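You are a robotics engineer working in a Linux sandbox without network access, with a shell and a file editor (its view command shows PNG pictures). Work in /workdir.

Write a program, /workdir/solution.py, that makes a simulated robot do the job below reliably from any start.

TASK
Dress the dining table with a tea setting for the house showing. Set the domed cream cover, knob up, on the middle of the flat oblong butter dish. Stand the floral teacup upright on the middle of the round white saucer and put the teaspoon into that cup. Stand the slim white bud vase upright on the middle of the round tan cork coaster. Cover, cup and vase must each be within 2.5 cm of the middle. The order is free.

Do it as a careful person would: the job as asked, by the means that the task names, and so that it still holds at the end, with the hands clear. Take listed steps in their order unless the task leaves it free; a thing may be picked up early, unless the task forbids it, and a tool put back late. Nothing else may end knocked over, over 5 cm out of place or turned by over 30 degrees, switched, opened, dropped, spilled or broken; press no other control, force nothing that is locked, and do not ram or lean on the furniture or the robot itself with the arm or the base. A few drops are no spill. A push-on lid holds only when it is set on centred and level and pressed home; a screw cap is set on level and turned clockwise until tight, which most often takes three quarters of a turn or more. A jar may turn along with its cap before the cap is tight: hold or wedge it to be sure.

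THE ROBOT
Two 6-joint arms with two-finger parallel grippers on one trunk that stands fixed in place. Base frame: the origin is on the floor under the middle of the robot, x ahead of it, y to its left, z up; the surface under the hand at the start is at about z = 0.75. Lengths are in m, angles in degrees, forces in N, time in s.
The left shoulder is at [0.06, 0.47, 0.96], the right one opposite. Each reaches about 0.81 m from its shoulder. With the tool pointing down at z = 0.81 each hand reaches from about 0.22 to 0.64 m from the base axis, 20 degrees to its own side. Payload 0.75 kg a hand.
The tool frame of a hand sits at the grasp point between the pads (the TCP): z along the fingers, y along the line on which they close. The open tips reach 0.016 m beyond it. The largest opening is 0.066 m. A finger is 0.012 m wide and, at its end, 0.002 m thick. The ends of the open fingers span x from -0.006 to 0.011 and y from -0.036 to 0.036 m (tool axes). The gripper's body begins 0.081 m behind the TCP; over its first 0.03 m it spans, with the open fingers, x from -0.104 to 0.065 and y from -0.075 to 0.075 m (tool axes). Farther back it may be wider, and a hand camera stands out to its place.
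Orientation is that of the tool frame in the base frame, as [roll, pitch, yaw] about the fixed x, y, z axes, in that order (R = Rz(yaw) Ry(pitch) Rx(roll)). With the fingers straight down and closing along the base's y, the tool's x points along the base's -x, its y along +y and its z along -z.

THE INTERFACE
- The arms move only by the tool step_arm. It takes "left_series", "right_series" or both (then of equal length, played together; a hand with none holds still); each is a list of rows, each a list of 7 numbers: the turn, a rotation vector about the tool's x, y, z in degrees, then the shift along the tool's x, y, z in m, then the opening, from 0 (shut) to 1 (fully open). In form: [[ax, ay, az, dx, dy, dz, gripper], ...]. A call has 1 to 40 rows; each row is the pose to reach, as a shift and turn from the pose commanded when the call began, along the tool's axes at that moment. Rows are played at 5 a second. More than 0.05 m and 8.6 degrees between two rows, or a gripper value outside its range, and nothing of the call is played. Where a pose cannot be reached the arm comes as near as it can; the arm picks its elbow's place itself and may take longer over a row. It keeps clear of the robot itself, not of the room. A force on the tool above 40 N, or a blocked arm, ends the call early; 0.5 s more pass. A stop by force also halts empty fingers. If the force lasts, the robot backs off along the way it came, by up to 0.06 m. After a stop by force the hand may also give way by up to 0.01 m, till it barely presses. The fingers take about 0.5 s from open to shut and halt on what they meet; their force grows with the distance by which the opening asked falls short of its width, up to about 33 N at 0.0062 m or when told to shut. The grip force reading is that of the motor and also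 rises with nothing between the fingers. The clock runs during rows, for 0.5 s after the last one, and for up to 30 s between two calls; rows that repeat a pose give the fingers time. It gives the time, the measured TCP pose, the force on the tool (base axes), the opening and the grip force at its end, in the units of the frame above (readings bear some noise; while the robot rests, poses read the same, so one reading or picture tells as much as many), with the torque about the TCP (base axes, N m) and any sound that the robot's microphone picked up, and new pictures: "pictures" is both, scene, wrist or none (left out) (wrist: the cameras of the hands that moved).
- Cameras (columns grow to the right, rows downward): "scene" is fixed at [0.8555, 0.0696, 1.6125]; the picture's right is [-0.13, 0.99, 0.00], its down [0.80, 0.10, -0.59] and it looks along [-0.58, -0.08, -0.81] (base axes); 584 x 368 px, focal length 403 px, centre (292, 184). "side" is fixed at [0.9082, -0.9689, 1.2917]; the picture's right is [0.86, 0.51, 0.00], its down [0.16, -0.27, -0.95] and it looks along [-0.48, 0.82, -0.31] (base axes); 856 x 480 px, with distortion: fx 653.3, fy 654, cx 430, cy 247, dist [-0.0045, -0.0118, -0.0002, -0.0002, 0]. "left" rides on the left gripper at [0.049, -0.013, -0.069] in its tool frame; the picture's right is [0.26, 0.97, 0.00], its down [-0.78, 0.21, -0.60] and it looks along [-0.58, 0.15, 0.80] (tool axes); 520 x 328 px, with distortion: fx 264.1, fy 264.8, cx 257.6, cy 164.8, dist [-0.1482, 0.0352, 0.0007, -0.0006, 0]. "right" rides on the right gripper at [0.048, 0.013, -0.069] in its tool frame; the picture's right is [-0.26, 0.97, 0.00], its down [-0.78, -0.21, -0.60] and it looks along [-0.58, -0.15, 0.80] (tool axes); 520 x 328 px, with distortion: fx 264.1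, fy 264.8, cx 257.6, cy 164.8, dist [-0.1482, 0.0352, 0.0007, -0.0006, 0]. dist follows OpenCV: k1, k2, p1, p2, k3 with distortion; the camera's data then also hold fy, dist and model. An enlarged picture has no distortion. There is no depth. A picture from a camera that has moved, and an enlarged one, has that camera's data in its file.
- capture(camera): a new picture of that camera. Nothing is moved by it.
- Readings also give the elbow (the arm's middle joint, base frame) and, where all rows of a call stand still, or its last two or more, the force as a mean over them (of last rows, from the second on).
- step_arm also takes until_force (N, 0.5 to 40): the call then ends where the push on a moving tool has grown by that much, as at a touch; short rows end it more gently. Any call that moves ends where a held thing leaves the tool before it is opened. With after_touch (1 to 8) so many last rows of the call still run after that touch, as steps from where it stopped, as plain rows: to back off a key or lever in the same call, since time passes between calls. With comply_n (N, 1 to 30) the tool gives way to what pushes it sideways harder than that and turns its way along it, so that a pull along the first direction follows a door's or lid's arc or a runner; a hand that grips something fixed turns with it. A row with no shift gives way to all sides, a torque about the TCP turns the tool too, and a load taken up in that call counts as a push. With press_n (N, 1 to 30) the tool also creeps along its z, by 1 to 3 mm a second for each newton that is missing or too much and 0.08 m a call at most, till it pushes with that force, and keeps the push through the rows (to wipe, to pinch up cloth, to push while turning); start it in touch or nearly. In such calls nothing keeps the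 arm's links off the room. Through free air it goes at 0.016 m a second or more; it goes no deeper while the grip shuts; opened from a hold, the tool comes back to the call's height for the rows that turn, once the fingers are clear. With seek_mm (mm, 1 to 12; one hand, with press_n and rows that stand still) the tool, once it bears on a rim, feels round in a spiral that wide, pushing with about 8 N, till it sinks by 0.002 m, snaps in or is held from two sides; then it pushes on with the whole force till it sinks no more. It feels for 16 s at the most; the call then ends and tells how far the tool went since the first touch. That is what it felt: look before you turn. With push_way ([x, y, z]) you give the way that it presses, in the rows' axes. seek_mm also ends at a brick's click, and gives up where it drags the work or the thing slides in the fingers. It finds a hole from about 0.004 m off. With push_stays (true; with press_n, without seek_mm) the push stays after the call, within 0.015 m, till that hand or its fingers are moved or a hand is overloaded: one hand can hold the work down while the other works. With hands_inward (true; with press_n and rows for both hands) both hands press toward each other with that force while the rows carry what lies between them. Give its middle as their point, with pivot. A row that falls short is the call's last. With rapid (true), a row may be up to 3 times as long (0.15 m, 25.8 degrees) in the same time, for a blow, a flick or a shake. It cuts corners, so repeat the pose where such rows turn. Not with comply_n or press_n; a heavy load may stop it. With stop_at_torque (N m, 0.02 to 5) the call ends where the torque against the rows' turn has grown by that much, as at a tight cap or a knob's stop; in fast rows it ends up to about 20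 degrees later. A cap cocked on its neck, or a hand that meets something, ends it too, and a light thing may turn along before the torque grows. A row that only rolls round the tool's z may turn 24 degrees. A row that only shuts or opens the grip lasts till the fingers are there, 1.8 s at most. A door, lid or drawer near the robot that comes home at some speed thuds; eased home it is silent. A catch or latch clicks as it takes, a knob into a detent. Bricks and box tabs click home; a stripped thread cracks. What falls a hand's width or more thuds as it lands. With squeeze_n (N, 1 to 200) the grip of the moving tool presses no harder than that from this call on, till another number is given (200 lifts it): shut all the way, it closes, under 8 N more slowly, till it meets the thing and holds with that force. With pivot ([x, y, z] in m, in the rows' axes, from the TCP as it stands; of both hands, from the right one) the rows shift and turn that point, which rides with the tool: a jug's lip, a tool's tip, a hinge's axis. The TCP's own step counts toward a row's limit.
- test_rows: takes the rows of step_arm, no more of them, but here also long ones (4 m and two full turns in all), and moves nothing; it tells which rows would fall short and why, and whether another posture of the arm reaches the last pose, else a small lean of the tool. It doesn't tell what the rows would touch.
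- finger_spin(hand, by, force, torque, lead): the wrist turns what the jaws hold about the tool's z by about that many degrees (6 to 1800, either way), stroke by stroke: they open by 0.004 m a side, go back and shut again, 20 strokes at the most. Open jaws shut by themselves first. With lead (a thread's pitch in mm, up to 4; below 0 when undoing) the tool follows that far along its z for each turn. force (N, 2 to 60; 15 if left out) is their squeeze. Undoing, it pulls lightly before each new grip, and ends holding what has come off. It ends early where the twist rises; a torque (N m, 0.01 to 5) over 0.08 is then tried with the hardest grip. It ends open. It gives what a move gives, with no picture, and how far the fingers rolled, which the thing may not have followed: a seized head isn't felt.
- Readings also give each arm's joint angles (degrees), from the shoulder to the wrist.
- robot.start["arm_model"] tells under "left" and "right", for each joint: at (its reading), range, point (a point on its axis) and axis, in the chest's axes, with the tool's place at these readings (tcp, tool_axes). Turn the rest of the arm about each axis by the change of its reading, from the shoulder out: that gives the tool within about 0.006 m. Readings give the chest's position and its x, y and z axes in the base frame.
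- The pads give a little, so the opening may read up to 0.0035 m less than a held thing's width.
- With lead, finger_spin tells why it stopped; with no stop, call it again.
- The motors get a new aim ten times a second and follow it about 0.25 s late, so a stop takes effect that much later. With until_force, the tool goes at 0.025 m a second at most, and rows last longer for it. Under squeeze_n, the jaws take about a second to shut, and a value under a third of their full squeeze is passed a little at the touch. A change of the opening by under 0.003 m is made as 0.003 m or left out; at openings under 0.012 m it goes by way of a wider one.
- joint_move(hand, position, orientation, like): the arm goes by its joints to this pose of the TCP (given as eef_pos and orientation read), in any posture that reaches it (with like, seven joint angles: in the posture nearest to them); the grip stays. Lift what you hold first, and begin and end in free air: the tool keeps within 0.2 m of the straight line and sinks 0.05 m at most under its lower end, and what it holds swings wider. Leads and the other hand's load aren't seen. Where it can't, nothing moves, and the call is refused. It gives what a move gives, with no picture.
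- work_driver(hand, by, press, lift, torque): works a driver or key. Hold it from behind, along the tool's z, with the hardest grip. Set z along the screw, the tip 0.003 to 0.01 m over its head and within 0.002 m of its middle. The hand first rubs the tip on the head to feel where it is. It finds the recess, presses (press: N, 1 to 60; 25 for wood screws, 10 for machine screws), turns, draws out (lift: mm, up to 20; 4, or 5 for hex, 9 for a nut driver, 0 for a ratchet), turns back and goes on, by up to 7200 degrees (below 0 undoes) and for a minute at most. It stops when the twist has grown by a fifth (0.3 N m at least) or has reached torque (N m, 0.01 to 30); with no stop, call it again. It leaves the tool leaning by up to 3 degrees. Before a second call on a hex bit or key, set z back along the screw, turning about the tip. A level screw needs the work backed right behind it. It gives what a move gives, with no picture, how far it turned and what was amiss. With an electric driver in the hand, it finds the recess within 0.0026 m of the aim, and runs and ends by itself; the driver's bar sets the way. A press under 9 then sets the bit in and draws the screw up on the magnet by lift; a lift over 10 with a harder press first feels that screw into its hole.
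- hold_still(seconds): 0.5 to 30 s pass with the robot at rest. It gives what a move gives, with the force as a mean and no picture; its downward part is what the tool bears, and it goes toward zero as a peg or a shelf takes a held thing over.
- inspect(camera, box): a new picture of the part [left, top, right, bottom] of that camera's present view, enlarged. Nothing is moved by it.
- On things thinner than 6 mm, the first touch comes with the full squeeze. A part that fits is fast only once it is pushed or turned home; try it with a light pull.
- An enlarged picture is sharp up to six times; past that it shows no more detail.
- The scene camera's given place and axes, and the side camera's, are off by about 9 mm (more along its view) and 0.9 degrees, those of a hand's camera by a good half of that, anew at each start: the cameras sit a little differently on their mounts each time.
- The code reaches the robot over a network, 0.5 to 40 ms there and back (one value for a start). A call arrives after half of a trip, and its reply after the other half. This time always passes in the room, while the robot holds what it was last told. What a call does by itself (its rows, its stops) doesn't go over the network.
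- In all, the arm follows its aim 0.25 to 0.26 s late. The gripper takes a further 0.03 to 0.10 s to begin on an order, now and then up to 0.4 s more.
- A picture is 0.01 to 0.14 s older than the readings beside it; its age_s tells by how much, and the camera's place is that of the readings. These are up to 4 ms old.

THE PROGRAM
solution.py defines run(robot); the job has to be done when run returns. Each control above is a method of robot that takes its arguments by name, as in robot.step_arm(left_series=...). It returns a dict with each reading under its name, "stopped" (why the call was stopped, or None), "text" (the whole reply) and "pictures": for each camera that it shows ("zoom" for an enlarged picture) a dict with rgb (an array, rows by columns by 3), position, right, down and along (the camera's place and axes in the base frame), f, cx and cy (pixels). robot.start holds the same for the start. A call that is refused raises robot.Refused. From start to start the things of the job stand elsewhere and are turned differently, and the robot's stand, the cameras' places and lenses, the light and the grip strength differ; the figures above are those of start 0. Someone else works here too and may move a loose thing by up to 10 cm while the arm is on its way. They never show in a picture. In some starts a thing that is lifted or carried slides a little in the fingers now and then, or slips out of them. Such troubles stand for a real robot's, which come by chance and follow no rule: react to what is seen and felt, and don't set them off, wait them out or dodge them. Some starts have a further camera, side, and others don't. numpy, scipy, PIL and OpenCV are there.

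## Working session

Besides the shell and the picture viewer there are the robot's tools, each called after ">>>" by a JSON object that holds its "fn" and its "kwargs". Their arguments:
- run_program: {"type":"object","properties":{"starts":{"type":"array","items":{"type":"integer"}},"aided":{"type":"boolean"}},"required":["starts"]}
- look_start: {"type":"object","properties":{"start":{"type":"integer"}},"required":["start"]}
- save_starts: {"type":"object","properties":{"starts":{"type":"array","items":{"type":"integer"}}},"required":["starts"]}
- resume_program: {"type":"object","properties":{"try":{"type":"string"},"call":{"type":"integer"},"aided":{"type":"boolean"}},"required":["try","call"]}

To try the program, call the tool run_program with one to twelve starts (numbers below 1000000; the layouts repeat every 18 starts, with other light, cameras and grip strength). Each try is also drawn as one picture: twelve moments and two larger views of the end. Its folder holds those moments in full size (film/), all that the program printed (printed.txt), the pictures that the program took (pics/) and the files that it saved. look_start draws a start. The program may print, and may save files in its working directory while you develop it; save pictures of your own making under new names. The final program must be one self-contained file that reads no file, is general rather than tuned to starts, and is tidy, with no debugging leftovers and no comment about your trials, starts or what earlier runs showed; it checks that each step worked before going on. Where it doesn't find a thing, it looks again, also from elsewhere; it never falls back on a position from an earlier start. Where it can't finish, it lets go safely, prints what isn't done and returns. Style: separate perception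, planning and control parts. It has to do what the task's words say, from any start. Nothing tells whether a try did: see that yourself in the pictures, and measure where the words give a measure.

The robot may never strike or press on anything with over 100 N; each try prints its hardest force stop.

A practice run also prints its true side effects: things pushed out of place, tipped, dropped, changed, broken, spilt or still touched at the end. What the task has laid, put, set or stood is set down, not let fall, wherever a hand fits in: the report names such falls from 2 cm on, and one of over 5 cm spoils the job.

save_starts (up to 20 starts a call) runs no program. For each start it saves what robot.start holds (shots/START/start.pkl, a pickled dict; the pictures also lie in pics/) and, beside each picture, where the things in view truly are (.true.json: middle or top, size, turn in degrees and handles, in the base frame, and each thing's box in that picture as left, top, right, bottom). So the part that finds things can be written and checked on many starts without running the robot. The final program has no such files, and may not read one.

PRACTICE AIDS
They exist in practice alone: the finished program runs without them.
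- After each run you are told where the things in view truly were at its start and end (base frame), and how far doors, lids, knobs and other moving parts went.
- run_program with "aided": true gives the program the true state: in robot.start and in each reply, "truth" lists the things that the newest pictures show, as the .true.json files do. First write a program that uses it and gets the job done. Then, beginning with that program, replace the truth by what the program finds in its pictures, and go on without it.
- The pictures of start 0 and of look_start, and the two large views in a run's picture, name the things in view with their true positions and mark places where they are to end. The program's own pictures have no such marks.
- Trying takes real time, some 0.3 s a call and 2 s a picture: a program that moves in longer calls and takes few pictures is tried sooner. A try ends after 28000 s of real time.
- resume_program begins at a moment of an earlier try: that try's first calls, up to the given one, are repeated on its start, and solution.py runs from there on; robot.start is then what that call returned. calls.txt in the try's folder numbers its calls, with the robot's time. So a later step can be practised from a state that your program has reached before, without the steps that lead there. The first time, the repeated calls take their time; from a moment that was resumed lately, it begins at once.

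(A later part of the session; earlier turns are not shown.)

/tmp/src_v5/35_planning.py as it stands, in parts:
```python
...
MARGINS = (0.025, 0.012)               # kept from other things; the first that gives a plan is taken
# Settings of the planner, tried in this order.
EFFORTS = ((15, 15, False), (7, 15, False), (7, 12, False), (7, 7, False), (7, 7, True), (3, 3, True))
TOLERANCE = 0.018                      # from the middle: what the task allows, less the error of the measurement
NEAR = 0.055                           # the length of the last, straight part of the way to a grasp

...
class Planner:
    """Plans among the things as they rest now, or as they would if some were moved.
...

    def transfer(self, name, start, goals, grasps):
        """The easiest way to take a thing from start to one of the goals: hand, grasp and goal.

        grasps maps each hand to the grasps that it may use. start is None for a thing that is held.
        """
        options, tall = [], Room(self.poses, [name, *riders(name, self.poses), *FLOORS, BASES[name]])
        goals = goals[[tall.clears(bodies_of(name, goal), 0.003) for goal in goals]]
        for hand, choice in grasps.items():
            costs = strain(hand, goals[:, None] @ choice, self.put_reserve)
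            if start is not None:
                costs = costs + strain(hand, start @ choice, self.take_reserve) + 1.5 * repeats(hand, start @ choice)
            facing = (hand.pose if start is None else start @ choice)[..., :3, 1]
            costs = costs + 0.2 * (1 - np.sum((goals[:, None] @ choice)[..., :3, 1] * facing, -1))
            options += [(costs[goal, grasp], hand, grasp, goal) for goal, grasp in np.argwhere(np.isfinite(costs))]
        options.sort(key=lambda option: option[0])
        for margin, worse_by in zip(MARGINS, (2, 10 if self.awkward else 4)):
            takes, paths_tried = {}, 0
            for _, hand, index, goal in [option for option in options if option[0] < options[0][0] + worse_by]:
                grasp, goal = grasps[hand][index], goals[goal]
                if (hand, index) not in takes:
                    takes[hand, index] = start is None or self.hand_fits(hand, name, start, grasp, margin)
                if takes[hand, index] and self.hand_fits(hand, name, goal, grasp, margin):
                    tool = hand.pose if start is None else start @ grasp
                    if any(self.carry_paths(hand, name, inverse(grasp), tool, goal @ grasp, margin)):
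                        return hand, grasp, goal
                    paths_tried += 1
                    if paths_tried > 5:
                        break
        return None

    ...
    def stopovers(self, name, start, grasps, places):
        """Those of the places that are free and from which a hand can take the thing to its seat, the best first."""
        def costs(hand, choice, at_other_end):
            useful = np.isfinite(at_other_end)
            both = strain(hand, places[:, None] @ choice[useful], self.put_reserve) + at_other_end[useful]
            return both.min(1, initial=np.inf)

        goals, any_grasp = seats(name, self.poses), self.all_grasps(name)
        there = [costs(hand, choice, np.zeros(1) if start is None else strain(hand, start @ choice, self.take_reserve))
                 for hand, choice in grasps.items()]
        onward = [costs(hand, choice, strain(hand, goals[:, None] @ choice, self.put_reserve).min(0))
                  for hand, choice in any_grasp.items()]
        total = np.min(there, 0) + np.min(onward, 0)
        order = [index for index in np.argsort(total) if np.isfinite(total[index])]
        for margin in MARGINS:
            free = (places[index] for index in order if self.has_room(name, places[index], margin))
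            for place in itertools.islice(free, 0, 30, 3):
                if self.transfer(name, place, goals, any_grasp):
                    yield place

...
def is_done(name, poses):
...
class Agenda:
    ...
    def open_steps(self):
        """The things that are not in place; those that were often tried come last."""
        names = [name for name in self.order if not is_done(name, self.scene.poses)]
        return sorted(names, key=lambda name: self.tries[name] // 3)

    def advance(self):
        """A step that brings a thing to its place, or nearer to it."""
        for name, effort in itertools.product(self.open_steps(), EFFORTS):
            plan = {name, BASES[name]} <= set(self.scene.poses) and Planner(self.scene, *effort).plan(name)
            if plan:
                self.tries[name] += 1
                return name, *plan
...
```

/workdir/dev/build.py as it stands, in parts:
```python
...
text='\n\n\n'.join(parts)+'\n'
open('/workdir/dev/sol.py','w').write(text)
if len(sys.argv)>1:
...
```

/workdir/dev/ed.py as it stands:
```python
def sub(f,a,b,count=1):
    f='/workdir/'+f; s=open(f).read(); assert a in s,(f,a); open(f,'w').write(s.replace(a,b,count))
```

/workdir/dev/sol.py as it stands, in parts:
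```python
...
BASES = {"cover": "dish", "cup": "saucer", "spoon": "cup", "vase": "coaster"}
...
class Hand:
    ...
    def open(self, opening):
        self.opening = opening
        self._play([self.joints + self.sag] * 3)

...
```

```bash
cd /workdir && export OMP_NUM_THREADS=1 && cat dev/t_plan.py; cat > /tmp/e4.py <<'E'
import sys; sys.path.insert(0,'/workdir/dev')
from ed import sub
f='src/35_planning.py'
sub(f,'def transfer(self, name, start, goals, grasps):','def transfer(self, name, start, goals, grasps, margins=MARGINS):')
sub(f,'for margin, worse_by in zip(MARGINS, (2,','for margin, worse_by in zip(margins, (2,')
sub(f,'if self.transfer(name, place, goals, any_grasp):','if self.transfer(name, place, goals, any_grasp, np.add(MARGINS, (0, STOPOVER_ERROR))):')
sub(f,'''# Settings of the planner''','''STOPOVER_ERROR = 0.006                 # by which a thing may miss its stopover and still be taken on
# Settings of the planner''')
E
python3 dev/t_plan.py plain 0 18 > /tmp/plan_a.txt; python3 /tmp/e4.py && python3 dev/build.py x_debug; python3 dev/t_plan.py plain 0 18 > /tmp/plan_b.txt; cut -c1-200 /tmp/plan_b.txt; diff /tmp/plan_a.txt /tmp/plan_b.txt | grep '^<' | cut -c1-200
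```

```text
from util import *
import sol
sol.true_mount=lambda p,m,o:m
np.set_printoptions(suppress=True,precision=2,linewidth=200)
def simulate(s,poses):
    r=type('R',(),{'start':shot(s)}); hands={h:Hand(r,h) for h in HANDS}; sc=Scene(r,hands); sc.poses=poses
    sc.table_points=np.vstack([carry(pose, 0.8 * SHAPES[name].corners)[:, :2] for name, pose in layout(s).items()]+[carry(pose, 0.8 * SHAPES[name].corners)[:, :2] for name, pose in poses.items()])
    out=f'{s:2d}'; ag=Agenda(sc)
    for leg in range(10):
        if not ag.open_steps(): break
        t=time.time(); st=ag.advance(); room=not st; st=st or ag.make_room()
        if not st: out+=f' | NONE {ag.open_steps()} {time.time()-t:.0f}s'; break
        name,hand,g,goal=st; tl=lambda T:round(180-tilt_of(T)); a,b=sc.poses[name]@g,goal@g
        bend=np.degrees(hand.joints_for([a,b])[0][:,2])
        awk=not any(np.allclose(g,x) for x in GRASPS[name])
        out+=f" | {'ASIDE ' if room else ''}{name[:3]}{'*' if awk else ''} {hand.side[0]} t{tl(a)}/{tl(b)} b{bend[0]:.0f}/{bend[1]:.0f} p{np.degrees(hand.joints_for([a,b])[0][:,4].min()):.0f}"+(f' {time.time()-t:.0f}s' if time.time()-t>3 else '')+(f' via' if is_stopover(name,goal) else '')
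        if name=='spoon' and not is_stopover(name,goal): goal=shifted(goal,-0.003*UP)
        sc.poses={**sc.poses,**placed(name,goal,riders(name,sc.poses))}
    else: out+=' | NONE loop'
    return out
def free(name,pose,poses):
    others={k:v for k,v in poses.items() if k!=name}
    return Room(others,FLOORS if name in('spoon',) else ()).clears(bodies_of(name,pose),0.002) and 0.3<pose[0,3]<0.72
def scenario(kind,seed):
    rng=np.random.default_rng(seed); s=seed%18; poses=layout(s)
    def seat(n): S=seats(n,poses); poses[n]=S[np.argmin([angle_between(x,poses[n]) for x in S])]
    while True:
        if kind=='moved':
            name=list(BASES)[rng.integers(4)] if rng.random()<0.75 else list(FLOORS)[rng.integers(3)]
            a=rng.uniform(0,6.3); pose=shifted(poses[name],rng.uniform(0.05,0.1)*np.array([np.cos(a),np.sin(a),0]))
            if (inset(Room(poses,[name]).points,carry(pose,SHAPES[name].corners))<-0.01).all() and 0.3<pose[0,3]<0.72: break
        else:
            name=kind; seat('cover'); seat('cup')
            p=poses[name][:2,3]+rng.random()*(poses[BASES[name]][:2,3]-poses[name][:2,3])+rng.normal(0,0.03 if name=='spoon' else 0.06,2)
            pose=settled(name,standing(*p,rng.uniform(0,360))@RESTS[name][rng.integers(2) if name=='spoon' else 1],poses)
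            if free(name,pose,poses) and not in_cup(pose,poses) and (name!='spoon' or apart(pose,poses['cup'])>0.04): break
    poses[name]=pose
    if kind=='vase': poses['spoon']=poses['cup']@spoon_in_cup(180,0,True)
    return s,poses,f'{kind} {seed} {name} {pose[:2,3]} y{yaw_of(pose@inverse(RESTS[name][-1] if tilt_of(pose)>45 else np.eye(4))):.0f} t{tilt_of(pose):.0f}:'
if __name__=='__main__':
    for k in range(int(sys.argv[2]),int(sys.argv[3])):
        s,poses,text=(k,layout(k),'') if sys.argv[1]=='plain' else scenario(sys.argv[1],k)
        print(text,simulate(s,poses),flush=True)
  0 | cov l t50/50 b80/39 p36 | cup l t10/10 b105/56 p45 | spo l t30/15 b43/54 p65 | vas r t0/0 b57/92 p61
  1 | cov l t40/40 b86/46 p30 | cup l t10/10 b111/54 p41 | spo r t0/45 b79/55 p44 | vas r t30/30 b58/101 p38
  2 | cov l t30/30 b66/58 p37 via | cov r t30/30 b42/53 p44 | cup l t10/10 b102/64 p39 | spo r t10/35 b94/69 p34 | vas r t0/0 b54/99 p59
  3 | cov l t30/30 b89/46 p35 | cup l t10/10 b107/56 p46 | spo l t20/25 b45/49 p61 | vas r t0/0 b71/101 p58
  4 | cov l t40/40 b92/43 p29 | cup l t10/10 b110/64 p46 | spo r t0/45 b53/43 p42 | vas r t0/0 b59/88 p63
  5 | cov l t15/15 b68/55 p52 via | cov r t50/50 b41/38 p20 | cup l t10/10 b98/70 p48 | spo r t20/25 b102/48 p31 | vas r t0/0 b63/113 p55
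  6 | cov l t30/30 b46/72 p32 via | cov r t30/30 b50/49 p40 | cup l t10/10 b57/61 p59 via | cup r t10/10 b51/88 p44 | spo r t10/35 b114/51 p28 | vas r t15/15 b53/99 p43
  7 | cov l t57/57 b93/30 p28 | cup l t10/10 b95/52 p43 | spo r t10/35 b77/73 p33 | vas r t15/15 b60/100 p42
  8 | cov l t0/0 b67/53 p63 via | cov r t40/40 b44/50 p30 | cup l t10/10 b114/53 p40 | spo r t10/35 b63/70 p39 | vas r t15/15 b60/107 p40
  9 | cov l t50/50 b32/32 p23 | cup l t10/10 b95/52 p41 | spo r t10/35 b105/55 p35 | vas r t15/15 b46/93 p45
 10 | cov l t40/40 b62/43 p37 | cup l t10/10 b83/52 p56 | spo r t10/35 b58/48 p36 | vas r t30/30 b55/110 p36
 11 | cov l t57/57 b92/44 p21 | cup l t10/10 b106/55 p46 | spo r t0/45 b69/56 p56 | vas r t0/0 b68/101 p58
 12 | cov l t30/30 b87/50 p37 | cup l t10/10 b120/85 p43 | spo l t0/45 b59/67 p61 | vas r t30/30 b40/92 p33
 13 | cov l t57/57 b69/37 p22 | cup l t10/10 b104/51 p39 | spo r t0/45 b110/47 p35 | vas r t0/0 b58/85 p63
 14 | cov l t30/30 b70/50 p40 | cup l t10/10 b96/52 p53 | spo l t20/25 b51/57 p59 | vas r t15/15 b46/100 p43
 15 | cov l t40/40 b77/40 p31 via | cov r t50/50 b84/41 p26 | cup l t10/10 b50/76 p62 | spo l t0/45 b43/66 p69 | vas r t15/15 b57/103 p41
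 16 | cov l t30/30 b90/41 p34 | cup l t10/10 b124/55 p40 | spo l t20/25 b52/60 p59 | vas r t0/0 b68/96 p60
 17 | cov l t57/57 b65/40 p22 | cup l t10/10 b101/50 p42 | spo r t0/45 b68/55 p56 | vas r t45/45 b46/114 p39
<   5 | cov l t0/0 b53/44 p70 via | cov r t50/50 b43/54 p28 | cup l t10/10 b98/70 p48 | spo r t20/25 b102/48 p31 | vas r t0/0 b63/113 p55
<   7 | cov l t15/15 b63/51 p52 via | cov r t40/40 b32/38 p41 | cup l t10/10 b95/52 p43 | spo r t10/35 b77/73 p33 | vas r t15/15 b60/100 p42
```

```bash
cd /workdir && export OMP_NUM_THREADS=1 && sed -i "s/out=f'{s:2d}'; ag=Agenda(sc)/out=f'{s:2d}'; ag=Agenda(sc); ag.order=os.environ['ORDER'].split(',') if os.environ.get('ORDER') else ag.order/; s/^import sol$/import sol,os/" dev/t_plan.py; (ORDER=vase,cover,cup,spoon python3 dev/t_plan.py plain 0 18 > /tmp/plan_c.txt &  ORDER=cup,vase,cover,spoon python3 dev/t_plan.py plain 0 18 > /tmp/plan_d.txt; wait); python3 - <<'E'
L=[open(f'/tmp/plan_{x}.txt').read().strip('\n').split('\n') for x in 'bcd']
for rows in zip(*L):
    S=[sorted(r.split(' | ')[1:]) for r in rows]; common=set(S[0])&set(S[1])&set(S[2])
    if any(set(s)-common for s in S):
        print(rows[0][:3],' || '.join('; '.join(x for x in s if x not in common) for s in S))
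E
```

```text
  1 spo r t0/45 b79/55 p44 || spo r t10/55 b86/50 p41 || spo r t10/55 b86/50 p41
  5 cov l t15/15 b68/55 p52 via; cov r t50/50 b41/38 p20 || cov l t0/0 b53/44 p70 via; cov r t50/50 b43/54 p28 || cov l t0/0 b53/52 p70 via; cov r t40/40 b44/59 p30
  6 cov l t30/30 b46/72 p32 via; cov r t30/30 b50/49 p40 || cov l t30/30 b46/72 p32 via; cov r t30/30 b50/49 p40 || cov l t30/30 b57/71 p36 via; cov r t30/30 b48/49 p40
  7 cov l t57/57 b93/30 p28; spo r t10/35 b77/73 p33 || cov l t15/15 b63/51 p52 via; cov r t50/50 b46/46 p28; spo r t0/45 b87/53 p47 || cov l t0/0 b45/72 p61 via; cov r t40/40 b44/51 p33; spo r t0/45 b87/53 p47
  8 cov l t0/0 b67/53 p63 via; cov r t40/40 b44/50 p30 || cov l t0/0 b67/53 p63 via; cov r t40/40 b44/50 p30 || cov l t0/0 b67/86 p54 via; cov r t30/30 b43/39 p46
  9 spo r t10/35 b105/55 p35 || spo r t10/55 b96/47 p48 || spo r t10/55 b96/47 p48
 12 spo l t0/45 b59/67 p61 || spo l t20/25 b39/79 p68 || spo l t20/25 b39/79 p68
 13 cov l t57/57 b69/37 p22 || cov l t57/57 b69/37 p22 || cov l t15/15 b43/96 p34 via; cov r t40/40 b45/43 p37
 15 cov r t50/50 b84/41 p26 || cov r t50/50 b58/43 p23 || cov r t50/50 b58/43 p23
```

```bash
cd /workdir && export OMP_NUM_THREADS=1 && cp /tmp/src_v5/35_planning.py src/35_planning.py && cat > /tmp/e5.py <<'E'
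import sys; sys.path.insert(0,'/workdir/dev')
from ed import sub
f='src/35_planning.py'
sub(f,'''# Settings of the planner, tried in this order.
EFFORTS = ((15, 15, False), (7, 15, False), (7, 12, False), (7, 7, False), (7, 7, True), (3, 3, True))
''','''# Settings of the planner, tried in this order.
EASY = ((15, 15, False), (7, 15, False), (7, 12, False))
EFFORTS = EASY + ((7, 7, False), (7, 7, True), (3, 3, True))
''')
sub(f,'''        """The things that are not in place; those that were often tried come last."""
        names = [name for name in self.order if not is_done(name, self.scene.poses)]
        return sorted(names, key=lambda name: self.tries[name] // 3)

    def advance(self):
        """A step that brings a thing to its place, or nearer to it."""
        for name, effort in itertools.product(self.open_steps(), EFFORTS):
            plan = {name, BASES[name]} <= set(self.scene.poses) and Planner(self.scene, *effort).plan(name)
            if plan:
''','''        return [name for name in self.order if not is_done(name, self.scene.poses)]

    def advance(self):
        """A step that brings a thing to its place, or nearer to it.

        Things that were often tried wait, as does the spoon for the cup, and so do hard steps: they may get easier.
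        """
        def rank(trial):
            name, effort = trial
            waits = 2 if name == "spoon" and "cup" in names else effort not in EASY
            return self.tries[name] // 3, 0 if self.rooms_made[name] else waits

        names = [name for name in self.open_steps() if {name, BASES[name]} <= set(self.scene.poses)]
        for name, effort in sorted(itertools.product(names, EFFORTS), key=rank):
            plan = Planner(self.scene, *effort).plan(name)
            if plan:
''')
E
python3 /tmp/e5.py && python3 dev/build.py x_debug; (python3 dev/t_plan.py plain 0 18 > /tmp/plan_e.txt & python3 dev/t_plan.py moved 0 40 > /tmp/plan_m.txt; wait); diff /tmp/plan_a.txt /tmp/plan_e.txt | cut -c1-200; grep -c . /tmp/plan_m.txt; grep "NONE\|ASIDE\|\*" /tmp/plan_m.txt | cut -c1-260
```

```text
40
```

>>> {"fn": "run_program", "kwargs": {"starts": [48,49,50,51,52,53,55,56,57,58,59,61], "aided": true}}

```text
start 48: the program ran to its end; ended at 869 s after 492 calls; force stops 0; side effects: none; picture: runs/018_start48/film.png
truly, at the start (base frame, m): butter dish lid middle [0.54, 0.31, 0.787], turned 90.0 degrees; butter dish top [0.582, 0.119, 0.756], turned 83.0 degrees; floral teacup middle [0.331, 0.404, 0.783], turned 0.0 degrees; saucer top [0.39, 0.156, 0.755], turned 0.0 degrees; teaspoon middle [0.331, 0.035, 0.757], turned -179.0 degrees; bud vase middle [0.565, -0.044, 0.825], turned -167.0 degrees; coaster top [0.362, -0.072, 0.756], turned 150.0 degrees; coaster middle [0.362, -0.072, 0.753], turned 150.0 degrees; gold-rimmed saucer middle [0.39, 0.156, 0.759], turned 0.0 degrees; butter dish middle [0.582, 0.119, 0.758], turned 83.0 degrees
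truly, at the end (base frame, m): butter dish lid middle [0.583, 0.121, 0.794], turned 83.0 degrees; floral teacup middle [0.401, 0.157, 0.788], turned -1.0 degrees; saucer top [0.39, 0.156, 0.755], turned 0.0 degrees; teaspoon middle [0.395, 0.189, 0.812], turned -104.0 degrees; bud vase middle [0.362, -0.074, 0.831], turned 174.0 degrees; coaster top [0.362, -0.072, 0.756], turned 150.0 degrees
the table has changed on the way to the cup
done: set the cover on the butter dish
done: stand the cup on the saucer
done: put the spoon into the cup
done: stand the vase on the coaster
end: cover 2 cup 4 spoon 33 vase 2
looks 72 cpu 469

start 49: the program ran to its end; ended at 295 s after 160 calls; force stops 0; side effects: none; picture: runs/018_start49/film.png
truly, at the start (base frame, m): butter dish lid middle [0.642, 0.286, 0.787], turned 90.0 degrees; butter dish top [0.59, -0.041, 0.756], turned 90.0 degrees; floral teacup middle [0.349, 0.145, 0.783], turned 0.0 degrees; saucer top [0.434, 0.002, 0.755], turned 85.0 degrees; teaspoon middle [0.326, -0.213, 0.757], turned 71.0 degrees; bud vase middle [0.549, -0.316, 0.825], turned -99.0 degrees; coaster top [0.439, -0.277, 0.756], turned 177.0 degrees; coaster middle [0.439, -0.277, 0.753], turned 177.0 degrees; gold-rimmed saucer middle [0.434, 0.002, 0.759], turned 85.0 degrees; butter dish middle [0.59, -0.041, 0.758], turned 90.0 degrees
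truly, at the end (base frame, m): butter dish lid middle [0.593, -0.042, 0.794], turned 90.0 degrees; butter dish top [0.59, -0.041, 0.756], turned 90.0 degrees; floral teacup middle [0.447, 0.0, 0.788], turned -5.0 degrees; saucer top [0.434, 0.002, 0.755], turned 85.0 degrees; teaspoon middle [0.465, -0.001, 0.812], turned 176.0 degrees; bud vase middle [0.437, -0.278, 0.831], turned -100.0 degrees; coaster top [0.439, -0.277, 0.756], turned 177.0 degrees; coaster middle [0.439, -0.277, 0.753], turned 177.0 degrees
done: set the cover on the butter dish
done: stand the cup on the saucer
done: put the spoon into the cup
done: stand the vase on the coaster
end: cover 3 cup 1 spoon 18 vase 2
looks 33 cpu 95

start 50: the program ran to its end; ended at 1147 s after 547 calls; force stops 0; side effects: teacup tipped; saucer was pushed out of place; teacup is still touched; picture: runs/018_start50/film.png
truly, at the start (base frame, m): butter dish lid middle [0.586, 0.293, 0.787], turned 90.0 degrees; butter dish top [0.562, 0.066, 0.756], turned -170.0 degrees; floral teacup middle [0.316, 0.194, 0.783], turned 0.0 degrees; saucer top [0.351, 0.06, 0.755], turned 0.0 degrees; teaspoon middle [0.331, -0.05, 0.757], turned 0.0 degrees; bud vase middle [0.544, -0.121, 0.825], turned -72.0 degrees; coaster top [0.389, -0.206, 0.756], turned 128.0 degrees; coaster middle [0.389, -0.206, 0.753], turned 128.0 degrees; gold-rimmed saucer middle [0.351, 0.06, 0.759], turned 0.0 degrees; butter dish middle [0.562, 0.066, 0.758], turned -170.0 degrees
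truly, at the end (base frame, m): butter dish lid middle [0.563, 0.065, 0.794], turned 11.0 degrees; floral teacup middle [0.3, -0.414, 1.116], turned 168.0 degrees; saucer top [0.377, -0.049, 0.755], turned 13.0 degrees; teaspoon middle [0.298, -0.465, 1.064], turned 87.0 degrees; bud vase middle [0.388, -0.205, 0.831], turned -83.0 degrees; coaster top [0.389, -0.206, 0.756], turned 128.0 degrees; coaster middle [0.389, -0.206, 0.753], turned 128.0 degrees
the left arm stopped: stopped in row 5 (left hand): the held thing left the tool; the commanded pose is now the measured one
the spoon has slipped from the fingers
the left hand does not get where it is sent
the right arm stopped: stopped in row 10 (right hand): the held thing left the tool; the commanded pose is now the measured one
the spoon has slipped from the fingers
the fingers missed the spoon
the fingers missed the spoon
the table has changed on the way to the spoon
the fingers missed the spoon
the right arm stopped: stopped in row 8 (right hand): the held thing left the tool; the commanded pose is now the measured one
the spoon has slipped from the fingers
the table has changed on the way with the spoon
there is no way to carry the spoon
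there is no way to carry the spoon
there is no way to carry the spoon
done: set the cover on the butter dish
NOT done: stand the cup on the saucer
NOT done: put the spoon into the cup
NOT done: stand the vase on the coaster
end: cover 1 cup 373 spoon 51 vase 1
looks 77 cpu 637

start 51: the program ran to its end; ended at 366 s after 208 calls; force stops 0; side effects: none; picture: runs/018_start51/film.png
truly, at the start (base frame, m): butter dish lid middle [0.592, 0.312, 0.787], turned 90.0 degrees; butter dish top [0.609, -0.013, 0.756], turned 98.0 degrees; floral teacup middle [0.545, 0.172, 0.783], turned 0.0 degrees; saucer top [0.359, 0.133, 0.755], turned 98.0 degrees; teaspoon middle [0.384, -0.019, 0.757], turned -23.0 degrees; bud vase middle [0.596, -0.276, 0.825], turned 33.0 degrees; coaster top [0.424, -0.291, 0.756], turned 165.0 degrees; coaster middle [0.424, -0.291, 0.753], turned 165.0 degrees; gold-rimmed saucer middle [0.359, 0.133, 0.759], turned 98.0 degrees
truly, at the end (base frame, m): butter dish lid middle [0.611, -0.011, 0.794], turned 98.0 degrees; butter dish top [0.609, -0.013, 0.756], turned 98.0 degrees; floral teacup middle [0.37, 0.129, 0.788], turned -4.0 degrees; saucer top [0.359, 0.133, 0.755], turned 98.0 degrees; teaspoon middle [0.327, 0.126, 0.81], turned 9.0 degrees; bud vase middle [0.423, -0.29, 0.831], turned 36.0 degrees; coaster top [0.424, -0.291, 0.756], turned 165.0 degrees; coaster middle [0.424, -0.291, 0.753], turned 165.0 degrees
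done: set the cover on the butter dish
done: stand the cup on the saucer
done: put the spoon into the cup
done: stand the vase on the coaster
end: cover 3 cup 4 spoon 43 vase 1
looks 41 cpu 90

start 52: the program ran to its end; ended at 287 s after 158 calls; force stops 0; side effects: none; picture: runs/018_start52/film.png
truly, at the start (base frame, m): butter dish lid middle [0.525, 0.286, 0.787], turned 90.0 degrees; butter dish top [0.532, 0.003, 0.756], turned 95.0 degrees; floral teacup middle [0.314, 0.343, 0.783], turned 0.0 degrees; saucer top [0.339, 0.06, 0.755], turned 0.0 degrees; teaspoon middle [0.319, -0.05, 0.757], turned 0.0 degrees; bud vase middle [0.496, -0.257, 0.825], turned -82.0 degrees; coaster top [0.347, -0.217, 0.756], turned 33.0 degrees; gold-rimmed saucer middle [0.339, 0.06, 0.759], turned 0.0 degrees; coaster middle [0.347, -0.217, 0.753], turned 33.0 degrees; butter dish middle [0.532, 0.003, 0.758], turned 95.0 degrees
truly, at the end (base frame, m): butter dish lid middle [0.538, 0.005, 0.794], turned 95.0 degrees; butter dish top [0.532, 0.003, 0.756], turned 95.0 degrees; floral teacup middle [0.35, 0.058, 0.788], turned -3.0 degrees; saucer top [0.339, 0.06, 0.755], turned 0.0 degrees; teaspoon middle [0.304, 0.067, 0.813], turned -14.0 degrees; bud vase middle [0.347, -0.217, 0.831], turned -84.0 degrees; coaster top [0.347, -0.217, 0.756], turned 33.0 degrees; coaster middle [0.347, -0.217, 0.753], turned 33.0 degrees
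the table has changed on the way to the cup
done: set the cover on the butter dish
done: stand the cup on the saucer
done: put the spoon into the cup
done: stand the vase on the coaster
end: cover 6 cup 4 spoon 47 vase 0
looks 36 cpu 96

start 53: the program ran to its end; ended at 400 s after 189 calls; force stops 0; side effects: none; picture: runs/018_start53/film.png
truly, at the start (base frame, m): butter dish lid middle [0.65, 0.246, 0.787], turned 90.0 degrees; butter dish top [0.59, -0.032, 0.756], turned 90.0 degrees; floral teacup middle [0.414, 0.224, 0.783], turned 0.0 degrees; saucer top [0.34, -0.072, 0.755], turned 8.0 degrees; teaspoon middle [0.46, -0.19, 0.757], turned -85.0 degrees; bud vase middle [0.687, -0.213, 0.825], turned -49.0 degrees; coaster top [0.331, -0.247, 0.756], turned 78.0 degrees; coaster middle [0.331, -0.247, 0.753], turned 78.0 degrees; gold-rimmed saucer middle [0.34, -0.072, 0.759], turned 8.0 degrees; butter dish middle [0.59, -0.032, 0.758], turned 90.0 degrees
truly, at the end (base frame, m): butter dish lid middle [0.593, -0.033, 0.794], turned 90.0 degrees; floral teacup middle [0.352, -0.075, 0.788], turned -3.0 degrees; saucer top [0.34, -0.072, 0.755], turned 8.0 degrees; teaspoon middle [0.311, -0.067, 0.811], turned -12.0 degrees; bud vase middle [0.331, -0.249, 0.831], turned -79.0 degrees; coaster top [0.331, -0.247, 0.756], turned 78.0 degrees; coaster middle [0.331, -0.247, 0.753], turned 78.0 degrees
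the table has changed on the way to the spoon
the right arm stopped: stopped in row 4 (right hand): the held thing left the tool; the commanded pose is now the measured one
the spoon has slipped from the fingers
done: set the cover on the butter dish
done: stand the cup on the saucer
done: put the spoon into the cup
done: stand the vase on the coaster
end: cover 3 cup 3 spoon 42 vase 2
looks 35 cpu 161

start 55: the program ran to its end; ended at 316 s after 171 calls; force stops 0; side effects: none; picture: runs/018_start55/film.png
truly, at the start (base frame, m): butter dish lid middle [0.578, 0.299, 0.787], turned 90.0 degrees; butter dish top [0.604, 0.076, 0.756], turned -116.0 degrees; floral teacup middle [0.357, 0.248, 0.783], turned 0.0 degrees; saucer top [0.418, 0.019, 0.755], turned 87.0 degrees; teaspoon middle [0.339, -0.118, 0.757], turned -178.0 degrees; bud vase middle [0.64, -0.25, 0.825], turned -116.0 degrees; coaster top [0.424, -0.21, 0.756], turned -107.0 degrees; gold-rimmed saucer middle [0.418, 0.019, 0.759], turned 87.0 degrees; coaster middle [0.424, -0.21, 0.753], turned -107.0 degrees; butter dish middle [0.604, 0.076, 0.758], turned -116.0 degrees
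truly, at the end (base frame, m): butter dish lid middle [0.606, 0.075, 0.794], turned 65.0 degrees; butter dish top [0.604, 0.076, 0.756], turned -116.0 degrees; floral teacup middle [0.429, 0.017, 0.788], turned -3.0 degrees; saucer top [0.418, 0.019, 0.755], turned 87.0 degrees; teaspoon middle [0.447, 0.025, 0.812], turned -169.0 degrees; bud vase middle [0.426, -0.209, 0.831], turned -132.0 degrees; coaster top [0.424, -0.21, 0.756], turned -107.0 degrees; coaster middle [0.424, -0.21, 0.753], turned -107.0 degrees
the table has changed on the way to the cup
done: set the cover on the butter dish
done: stand the cup on the saucer
done: put the spoon into the cup
done: stand the vase on the coaster
end: cover 2 cup 4 spoon 20 vase 2
looks 36 cpu 97

start 56: the program ran to its end; ended at 339 s after 198 calls; force stops 0; side effects: none; picture: runs/018_start56/film.png
truly, at the start (base frame, m): butter dish lid middle [0.566, 0.16, 0.787], turned 90.0 degrees; butter dish top [0.56, -0.138, 0.756], turned 14.0 degrees; floral teacup middle [0.402, 0.188, 0.783], turned 0.0 degrees; saucer top [0.35, 0.001, 0.755], turned -18.0 degrees; teaspoon middle [0.336, -0.228, 0.757], turned -85.0 degrees; bud vase middle [0.551, -0.29, 0.825], turned -82.0 degrees; coaster top [0.418, -0.385, 0.756], turned 77.0 degrees; gold-rimmed saucer middle [0.35, 0.001, 0.759], turned -18.0 degrees; coaster middle [0.418, -0.385, 0.753], turned 77.0 degrees; butter dish middle [0.56, -0.138, 0.758], turned 14.0 degrees
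truly, at the end (base frame, m): butter dish lid middle [0.562, -0.138, 0.794], turned 14.0 degrees; butter dish top [0.56, -0.138, 0.756], turned 14.0 degrees; floral teacup middle [0.361, -0.001, 0.788], turned 3.0 degrees; saucer top [0.35, 0.001, 0.755], turned -18.0 degrees; teaspoon middle [0.348, 0.027, 0.81], turned -90.0 degrees; bud vase middle [0.419, -0.385, 0.831], turned -85.0 degrees; coaster top [0.418, -0.385, 0.756], turned 77.0 degrees; coaster middle [0.418, -0.385, 0.753], turned 77.0 degrees
the table has changed on the way to the cover
done: set the cover on the butter dish
done: stand the cup on the saucer
done: put the spoon into the cup
done: stand the vase on the coaster
end: cover 2 cup 4 spoon 31 vase 1
looks 45 cpu 97

start 57: the program ran to its end; ended at 297 s after 166 calls; force stops 0; side effects: none; picture: runs/018_start57/film.png
truly, at the start (base frame, m): butter dish lid middle [0.529, 0.281, 0.787], turned 90.0 degrees; butter dish top [0.54, 0.031, 0.756], turned 90.0 degrees; floral teacup middle [0.329, 0.23, 0.783], turned 0.0 degrees; saucer top [0.378, 0.059, 0.755], turned -3.0 degrees; teaspoon middle [0.37, -0.049, 0.757], turned 0.0 degrees; bud vase middle [0.472, -0.234, 0.825], turned -177.0 degrees; coaster top [0.27, -0.177, 0.756], turned 97.0 degrees; coaster middle [0.27, -0.177, 0.753], turned 97.0 degrees; gold-rimmed saucer middle [0.378, 0.059, 0.759], turned -3.0 degrees; butter dish middle [0.54, 0.031, 0.758], turned 90.0 degrees
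truly, at the end (base frame, m): butter dish lid middle [0.543, 0.031, 0.794], turned 89.0 degrees; butter dish top [0.54, 0.031, 0.756], turned 90.0 degrees; floral teacup middle [0.388, 0.057, 0.788], turned -3.0 degrees; saucer top [0.378, 0.059, 0.755], turned -3.0 degrees; teaspoon middle [0.345, 0.058, 0.81], turned -3.0 degrees; bud vase middle [0.269, -0.178, 0.831], turned 176.0 degrees; coaster top [0.27, -0.177, 0.756], turned 97.0 degrees; coaster middle [0.27, -0.177, 0.753], turned 97.0 degrees
the table has changed on the way to the cover
done: set the cover on the butter dish
done: stand the cup on the saucer
done: put the spoon into the cup
done: stand the vase on the coaster
end: cover 3 cup 4 spoon 43 vase 1
looks 36 cpu 98

start 58: the program ran to its end; ended at 338 s after 182 calls; force stops 0; side effects: none; picture: runs/018_start58/film.png
truly, at the start (base frame, m): butter dish lid middle [0.524, 0.231, 0.787], turned 90.0 degrees; butter dish top [0.59, 0.04, 0.756], turned 90.0 degrees; floral teacup middle [0.35, 0.291, 0.783], turned 0.0 degrees; saucer top [0.36, 0.097, 0.755], turned 178.0 degrees; teaspoon middle [0.378, -0.053, 0.757], turned 180.0 degrees; bud vase middle [0.512, -0.23, 0.825], turned -20.0 degrees; coaster top [0.312, -0.139, 0.756], turned -102.0 degrees; coaster middle [0.312, -0.139, 0.753], turned -102.0 degrees; gold-rimmed saucer middle [0.36, 0.097, 0.759], turned 178.0 degrees; butter dish middle [0.59, 0.04, 0.758], turned 90.0 degrees
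truly, at the end (base frame, m): butter dish lid middle [0.591, 0.041, 0.794], turned 89.0 degrees; butter dish top [0.59, 0.04, 0.756], turned 90.0 degrees; floral teacup middle [0.371, 0.098, 0.788], turned -2.0 degrees; saucer top [0.36, 0.097, 0.755], turned 178.0 degrees; teaspoon middle [0.358, 0.13, 0.812], turned -89.0 degrees; bud vase middle [0.311, -0.139, 0.831], turned -21.0 degrees; coaster top [0.312, -0.139, 0.756], turned -102.0 degrees
the left arm stopped: stopped in row 8 (left hand): the held thing left the tool; the commanded pose is now the measured one
the cover has slipped from the fingers
done: set the cover on the butter dish
done: stand the cup on the saucer
done: put the spoon into the cup
done: stand the vase on the coaster
end: cover 1 cup 4 spoon 35 vase 1
looks 38 cpu 96

start 59: the program ran to its end; ended at 398 s after 225 calls; force stops 0; side effects: none; picture: runs/018_start59/film.png
truly, at the start (base frame, m): butter dish lid middle [0.537, 0.227, 0.787], turned 90.0 degrees; butter dish top [0.568, -0.087, 0.756], turned 98.0 degrees; floral teacup middle [0.378, 0.209, 0.783], turned 0.0 degrees; saucer top [0.327, 0.008, 0.755], turned 141.0 degrees; teaspoon middle [0.37, -0.152, 0.757], turned 0.0 degrees; bud vase middle [0.519, -0.273, 0.825], turned 120.0 degrees; coaster top [0.311, -0.293, 0.756], turned -179.0 degrees; gold-rimmed saucer middle [0.327, 0.008, 0.759], turned 141.0 degrees; coaster middle [0.311, -0.293, 0.753], turned -179.0 degrees; butter dish middle [0.568, -0.087, 0.758], turned 98.0 degrees
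truly, at the end (base frame, m): butter dish lid middle [0.569, -0.085, 0.794], turned 99.0 degrees; floral teacup middle [0.338, 0.009, 0.788], turned -4.0 degrees; saucer top [0.327, 0.008, 0.755], turned 141.0 degrees; teaspoon middle [0.299, 0.028, 0.811], turned -31.0 degrees; bud vase middle [0.308, -0.293, 0.831], turned 113.0 degrees; coaster top [0.311, -0.293, 0.756], turned -179.0 degrees; coaster middle [0.311, -0.293, 0.753], turned -179.0 degrees
the right arm stopped: stopped in row 7 (right hand): the held thing left the tool; the commanded pose is now the measured one
the spoon has slipped from the fingers
done: set the cover on the butter dish
done: stand the cup on the saucer
done: put the spoon into the cup
done: stand the vase on the coaster
end: cover 2 cup 4 spoon 43 vase 3
looks 46 cpu 120

start 61: the program ran to its end; ended at 406 s after 226 calls; force stops 0; side effects: none; picture: runs/018_start61/film.png
truly, at the start (base frame, m): butter dish lid middle [0.537, 0.187, 0.787], turned 90.0 degrees; butter dish top [0.574, -0.064, 0.756], turned 84.0 degrees; floral teacup middle [0.38, 0.136, 0.783], turned 0.0 degrees; saucer top [0.363, -0.024, 0.755], turned 103.0 degrees; teaspoon middle [0.347, -0.163, 0.757], turned -178.0 degrees; bud vase middle [0.564, -0.222, 0.825], turned 8.0 degrees; coaster top [0.428, -0.266, 0.756], turned 100.0 degrees; gold-rimmed saucer middle [0.363, -0.024, 0.759], turned 103.0 degrees; coaster middle [0.428, -0.266, 0.753], turned 100.0 degrees; butter dish middle [0.574, -0.064, 0.758], turned 84.0 degrees
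truly, at the end (base frame, m): butter dish lid middle [0.576, -0.064, 0.794], turned 84.0 degrees; butter dish top [0.574, -0.064, 0.756], turned 84.0 degrees; floral teacup middle [0.374, -0.026, 0.788], turned 2.0 degrees; saucer top [0.363, -0.024, 0.755], turned 103.0 degrees; teaspoon middle [0.389, -0.018, 0.81], turned -164.0 degrees; bud vase middle [0.426, -0.267, 0.831], turned 3.0 degrees; coaster top [0.428, -0.266, 0.756], turned 100.0 degrees; coaster middle [0.428, -0.266, 0.753], turned 100.0 degrees
done: set the cover on the butter dish
done: stand the cup on the saucer
done: put the spoon into the cup
done: stand the vase on the coaster
end: cover 2 cup 4 spoon 17 vase 2
looks 49 cpu 114
```

```bash
cd /workdir && grep -n "SETBACK\|MOVED\|plan \|aside\|shut\|find" runs/018_start50/log.txt | sed -n '14,200p' | cut -c1-170 | sed 's/stopped in row.*left the tool.*/LEFT/' | awk 'NR<=85'
```

```text
55:[45 105s] plan cup left goal [357.  64. 755.] tilt 10 q [-61.  33.  54.   4.  74. -34.] cpu 0.0
68:[55 122s] shut width 2.2 z 809.8 tips 43.8 sag [-0.1  0.1  0.1 -0.2 -0.1 -0.1] cpu 0.0
70:[56 124s] MOVED cup [0.318, 0.193, 0.784] -> [0.317, 0.196, 0.809] yaw -3.0 -3.0 tilt 3
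95:[77 153s] plan spoon left goal [324.  86. 810.] tilt 25 q [-51.  36.  58. -14.  91. -18.] cpu 0.1
108:[91 178s] shut width 6.7 z 767.0 tips -0.8 sag [-0.2  0.3  0.1 -0.4 -0.3  0.1] cpu 0.0
110:[92 180s] MOVED spoon [0.331, -0.051, 0.757] -> [0.33, -0.048, 0.765] yaw 0.0 -1.0 tilt 1
111:[93 182s] MOVED spoon [0.33, -0.048, 0.765] -> [0.328, -0.05, 0.757] yaw -1.0 1.0 tilt 18
113:[93 182s] SETBACK in reach the left arm stopped: LEFT
114:[94 184s] shut width 0.0 z 786.1 tips 18.4 sag [0.  0.8 0.  0.  0.  0. ] cpu 0.0
115:[94 184s] SETBACK in deliver the spoon has slipped from the fingers
117:[102 196s] find spoon spots 4 -> [338. -44. 750.] 0.80 cpu 12.1
122:[102 196s] plan spoon left goal [339.  33. 809.] tilt 15 q [-54.  43.  68. -20.  58.  76.] cpu 0.1
135:[114 231s] SETBACK in reach the left hand does not get where it is sent
136:[114 231s] SETBACK in pick_up the left hand does not get where it is sent
137:[120 241s] find spoon spots 4 -> [338. -45. 750.] 0.87 cpu 5.5
142:[120 241s] plan spoon right goal [368. 104. 810.] tilt 35 q [ 58.  30.  49.  17.  38. -25.] cpu 0.1
155:[136 274s] shut width 6.4 z 767.2 tips 1.1 sag [ 0.   0.7  0.1  0.6  0.1 -0.5] cpu 0.0
157:[137 276s] MOVED spoon [0.328, -0.05, 0.757] -> [0.327, -0.05, 0.777] yaw 2.0 2.0 tilt 18
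159:[140 276s] find cup spots 4 -> [358.  66. 755.] 0.75 cpu 1.5
165:[141 282s] SETBACK in bring the right arm stopped: LEFT
166:[142 284s] shut width 0.0 z 806.4 tips 40.4 sag [0.  0.8 0.  0.  0.  0. ] cpu 0.0
167:[142 284s] SETBACK in deliver the spoon has slipped from the fingers
169:[150 295s] find spoon spots 4 -> [377. -33. 750.] 0.81 cpu 12.4
174:[150 295s] plan vase right goal [ 397. -199.  756.] tilt 15 q [38. 67. 99.  5. 42. -9.] cpu 0.0
187:[166 332s] shut width 28.2 z 881.5 tips 114.0 sag [ 0.1  0.9  0.  -0.7 -0.1  0.3] cpu 0.0
189:[167 335s] MOVED vase [0.544, -0.122, 0.825] -> [0.542, -0.123, 0.86] yaw -72.0 -72.0 tilt 1
210:[187 359s] find spoon spots 4 -> [346. -33. 750.] 0.52 cpu 5.1
215:[187 359s] plan spoon none cpu 0.2
216:[187 359s] plan spoon none cpu 0.2
217:[187 359s] plan spoon none cpu 0.2
218:[187 359s] plan spoon none cpu 0.2
219:[187 359s] plan spoon right goal [450. -75. 750.] tilt 0 q [44. 27. 52.  1. 64. 77.] cpu 1.8
220:[191 374s] find spoon spots 4 -> [376. -33. 750.] 0.85 cpu 3.9
225:[196 384s] find spoon spots 4 -> [380. -32. 750.] 0.81 cpu 5.0
234:[202 399s] MOVED spoon [0.367, -0.039, 0.757] -> [0.366, -0.038, 0.764] yaw -10.0 -22.0 tilt 85
235:[202 399s] shut width 0.0 z 764.6 tips -1.4 sag [ 0.  -0.1 -0.1 -0.1 -0.1  0.1] cpu 0.0
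236:[202 399s] SETBACK in pick_up the fingers missed the spoon
237:[203 400s] MOVED spoon [0.366, -0.038, 0.764] -> [0.365, -0.044, 0.757] yaw -22.0 -31.0 tilt 13
239:[209 410s] find spoon spots 4 -> [374. -38. 750.] 0.89 cpu 5.4
244:[209 410s] plan spoon none cpu 0.2
245:[209 410s] plan spoon none cpu 0.2
246:[209 410s] plan spoon none cpu 0.2
247:[209 410s] plan spoon none cpu 0.2
248:[209 410s] plan spoon right goal [450. -75. 750.] tilt 0 q [  45.   27.   52.    1.   64. -103.] cpu 2.0
261:[224 444s] MOVED spoon [0.365, -0.044, 0.757] -> [0.363, -0.045, 0.763] yaw -31.0 -36.0 tilt 85
262:[224 444s] shut width 0.0 z 765.6 tips -0.4 sag [ 0.1  0.4  0.1 -0.2 -0.1  0.2] cpu 0.0
263:[224 444s] SETBACK in pick_up the fingers missed the spoon
264:[225 445s] MOVED spoon [0.363, -0.045, 0.763] -> [0.359, -0.05, 0.757] yaw -36.0 -44.0 tilt 13
266:[232 455s] find spoon spots 4 -> [373. -52. 750.] 0.64 cpu 5.0
271:[232 455s] plan spoon right goal [338. 100. 810.] tilt 55 q [50. 23. 49. 64. 59. 81.] cpu 0.1
272:[236 468s] find spoon spots 4 -> [368. -44. 750.] 0.87 cpu 3.9
276:[236 468s] SETBACK in pick_up the table has changed on the way to the spoon
277:[241 480s] find spoon spots 4 -> [366. -44. 750.] 0.78 cpu 5.4
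282:[241 480s] plan spoon none cpu 0.1
283:[241 480s] plan spoon none cpu 0.1
284:[241 480s] plan spoon none cpu 0.2
285:[241 480s] plan spoon none cpu 0.2
286:[241 480s] plan spoon right goal [350. -50. 750.] tilt 0 q [ 55.  35.  69.   2.  55. -93.] cpu 2.1
299:[254 511s] MOVED spoon [0.359, -0.05, 0.757] -> [0.357, -0.051, 0.763] yaw -44.0 -48.0 tilt 89
300:[254 511s] shut width 0.3 z 764.4 tips -1.6 sag [-0.   0.2  0.1  0.  -0.2  0.1] cpu 0.0
301:[254 511s] SETBACK in pick_up the fingers missed the spoon
302:[255 513s] MOVED spoon [0.357, -0.051, 0.763] -> [0.351, -0.055, 0.757] yaw -48.0 -57.0 tilt 13
304:[261 523s] find spoon spots 4 -> [359. -48. 755.] 0.81 cpu 5.2
309:[261 523s] plan spoon right goal [450. -50. 750.] tilt 20 q [ 44.  28.  57.  21.  48. -55.] cpu 0.3
322:[282 562s] shut width 6.4 z 771.2 tips 3.1 sag [-0.   0.7  0.1  0.  -0.1  0. ] cpu 0.0
324:[283 564s] MOVED spoon [0.351, -0.055, 0.757] -> [0.353, -0.054, 0.79] yaw -57.0 -57.0 tilt 9
349:[304 592s] plan spoon right goal [338. 101. 810.] tilt 55 q [50. 23. 49. 64. 60. 81.] cpu 0.1
362:[317 617s] shut width 6.7 z 764.7 tips -1.3 sag [-0.   0.1  0.1 -0.3 -0.3  0.2] cpu 0.0
364:[318 619s] MOVED spoon [0.443, -0.054, 0.757] -> [0.443, -0.055, 0.769] yaw -90.0 -90.0 tilt 1
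365:[319 621s] MOVED spoon [0.443, -0.055, 0.769] -> [0.442, -0.054, 0.773] yaw -90.0 -90.0 tilt 0
372:[322 625s] SETBACK in bring the right arm stopped: LEFT
373:[323 627s] shut width 0.0 z 844.7 tips 78.9 sag [0.  0.8 0.  0.  0.  0. ] cpu 0.0
374:[323 627s] SETBACK in deliver the spoon has slipped from the fingers
376:[331 639s] find spoon spots 4 -> [432. -25. 750.] 0.82 cpu 11.2
381:[331 639s] plan spoon right goal [338. 101. 809.] tilt 55 q [51. 24. 49. 64. 59. 81.] cpu 0.1
394:[346 679s] shut width 6.4 z 765.3 tips -0.8 sag [ 0.   0.6  0.   0.1  0.2 -0.1] cpu 0.0
396:[347 681s] MOVED spoon [0.424, -0.031, 0.757] -> [0.424, -0.032, 0.775] yaw -86.0 -85.0 tilt 18
402:[350 688s] MOVED cup [0.36, 0.059, 0.791] -> [0.354, 0.059, 0.788] yaw -13.0 -17.0 tilt 0
403:[352 688s] find cup spots 4 -> [412.  23. 764.] 0.37 cpu 0.7
407:[352 688s] SETBACK in bring the table has changed on the way with the spoon
408:[353 692s] shut width 6.4 z 913.6 tips 153.3 sag [0.  0.8 0.  0.5 0.2 0. ] cpu 0.0
412:[355 692s] SETBACK in bring there is no way to carry the spoon
413:[356 694s] shut width 6.4 z 913.5 tips 153.2 sag [0.  0.8 0.  0.5 0.2 0. ] cpu 0.0
417:[358 694s] SETBACK in bring there is no way to carry the spoon
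418:[359 697s] shut width 6.4 z 913.5 tips 153.3 sag [0.  0.8 0.  0.5 0.2 0. ] cpu 0.0
```

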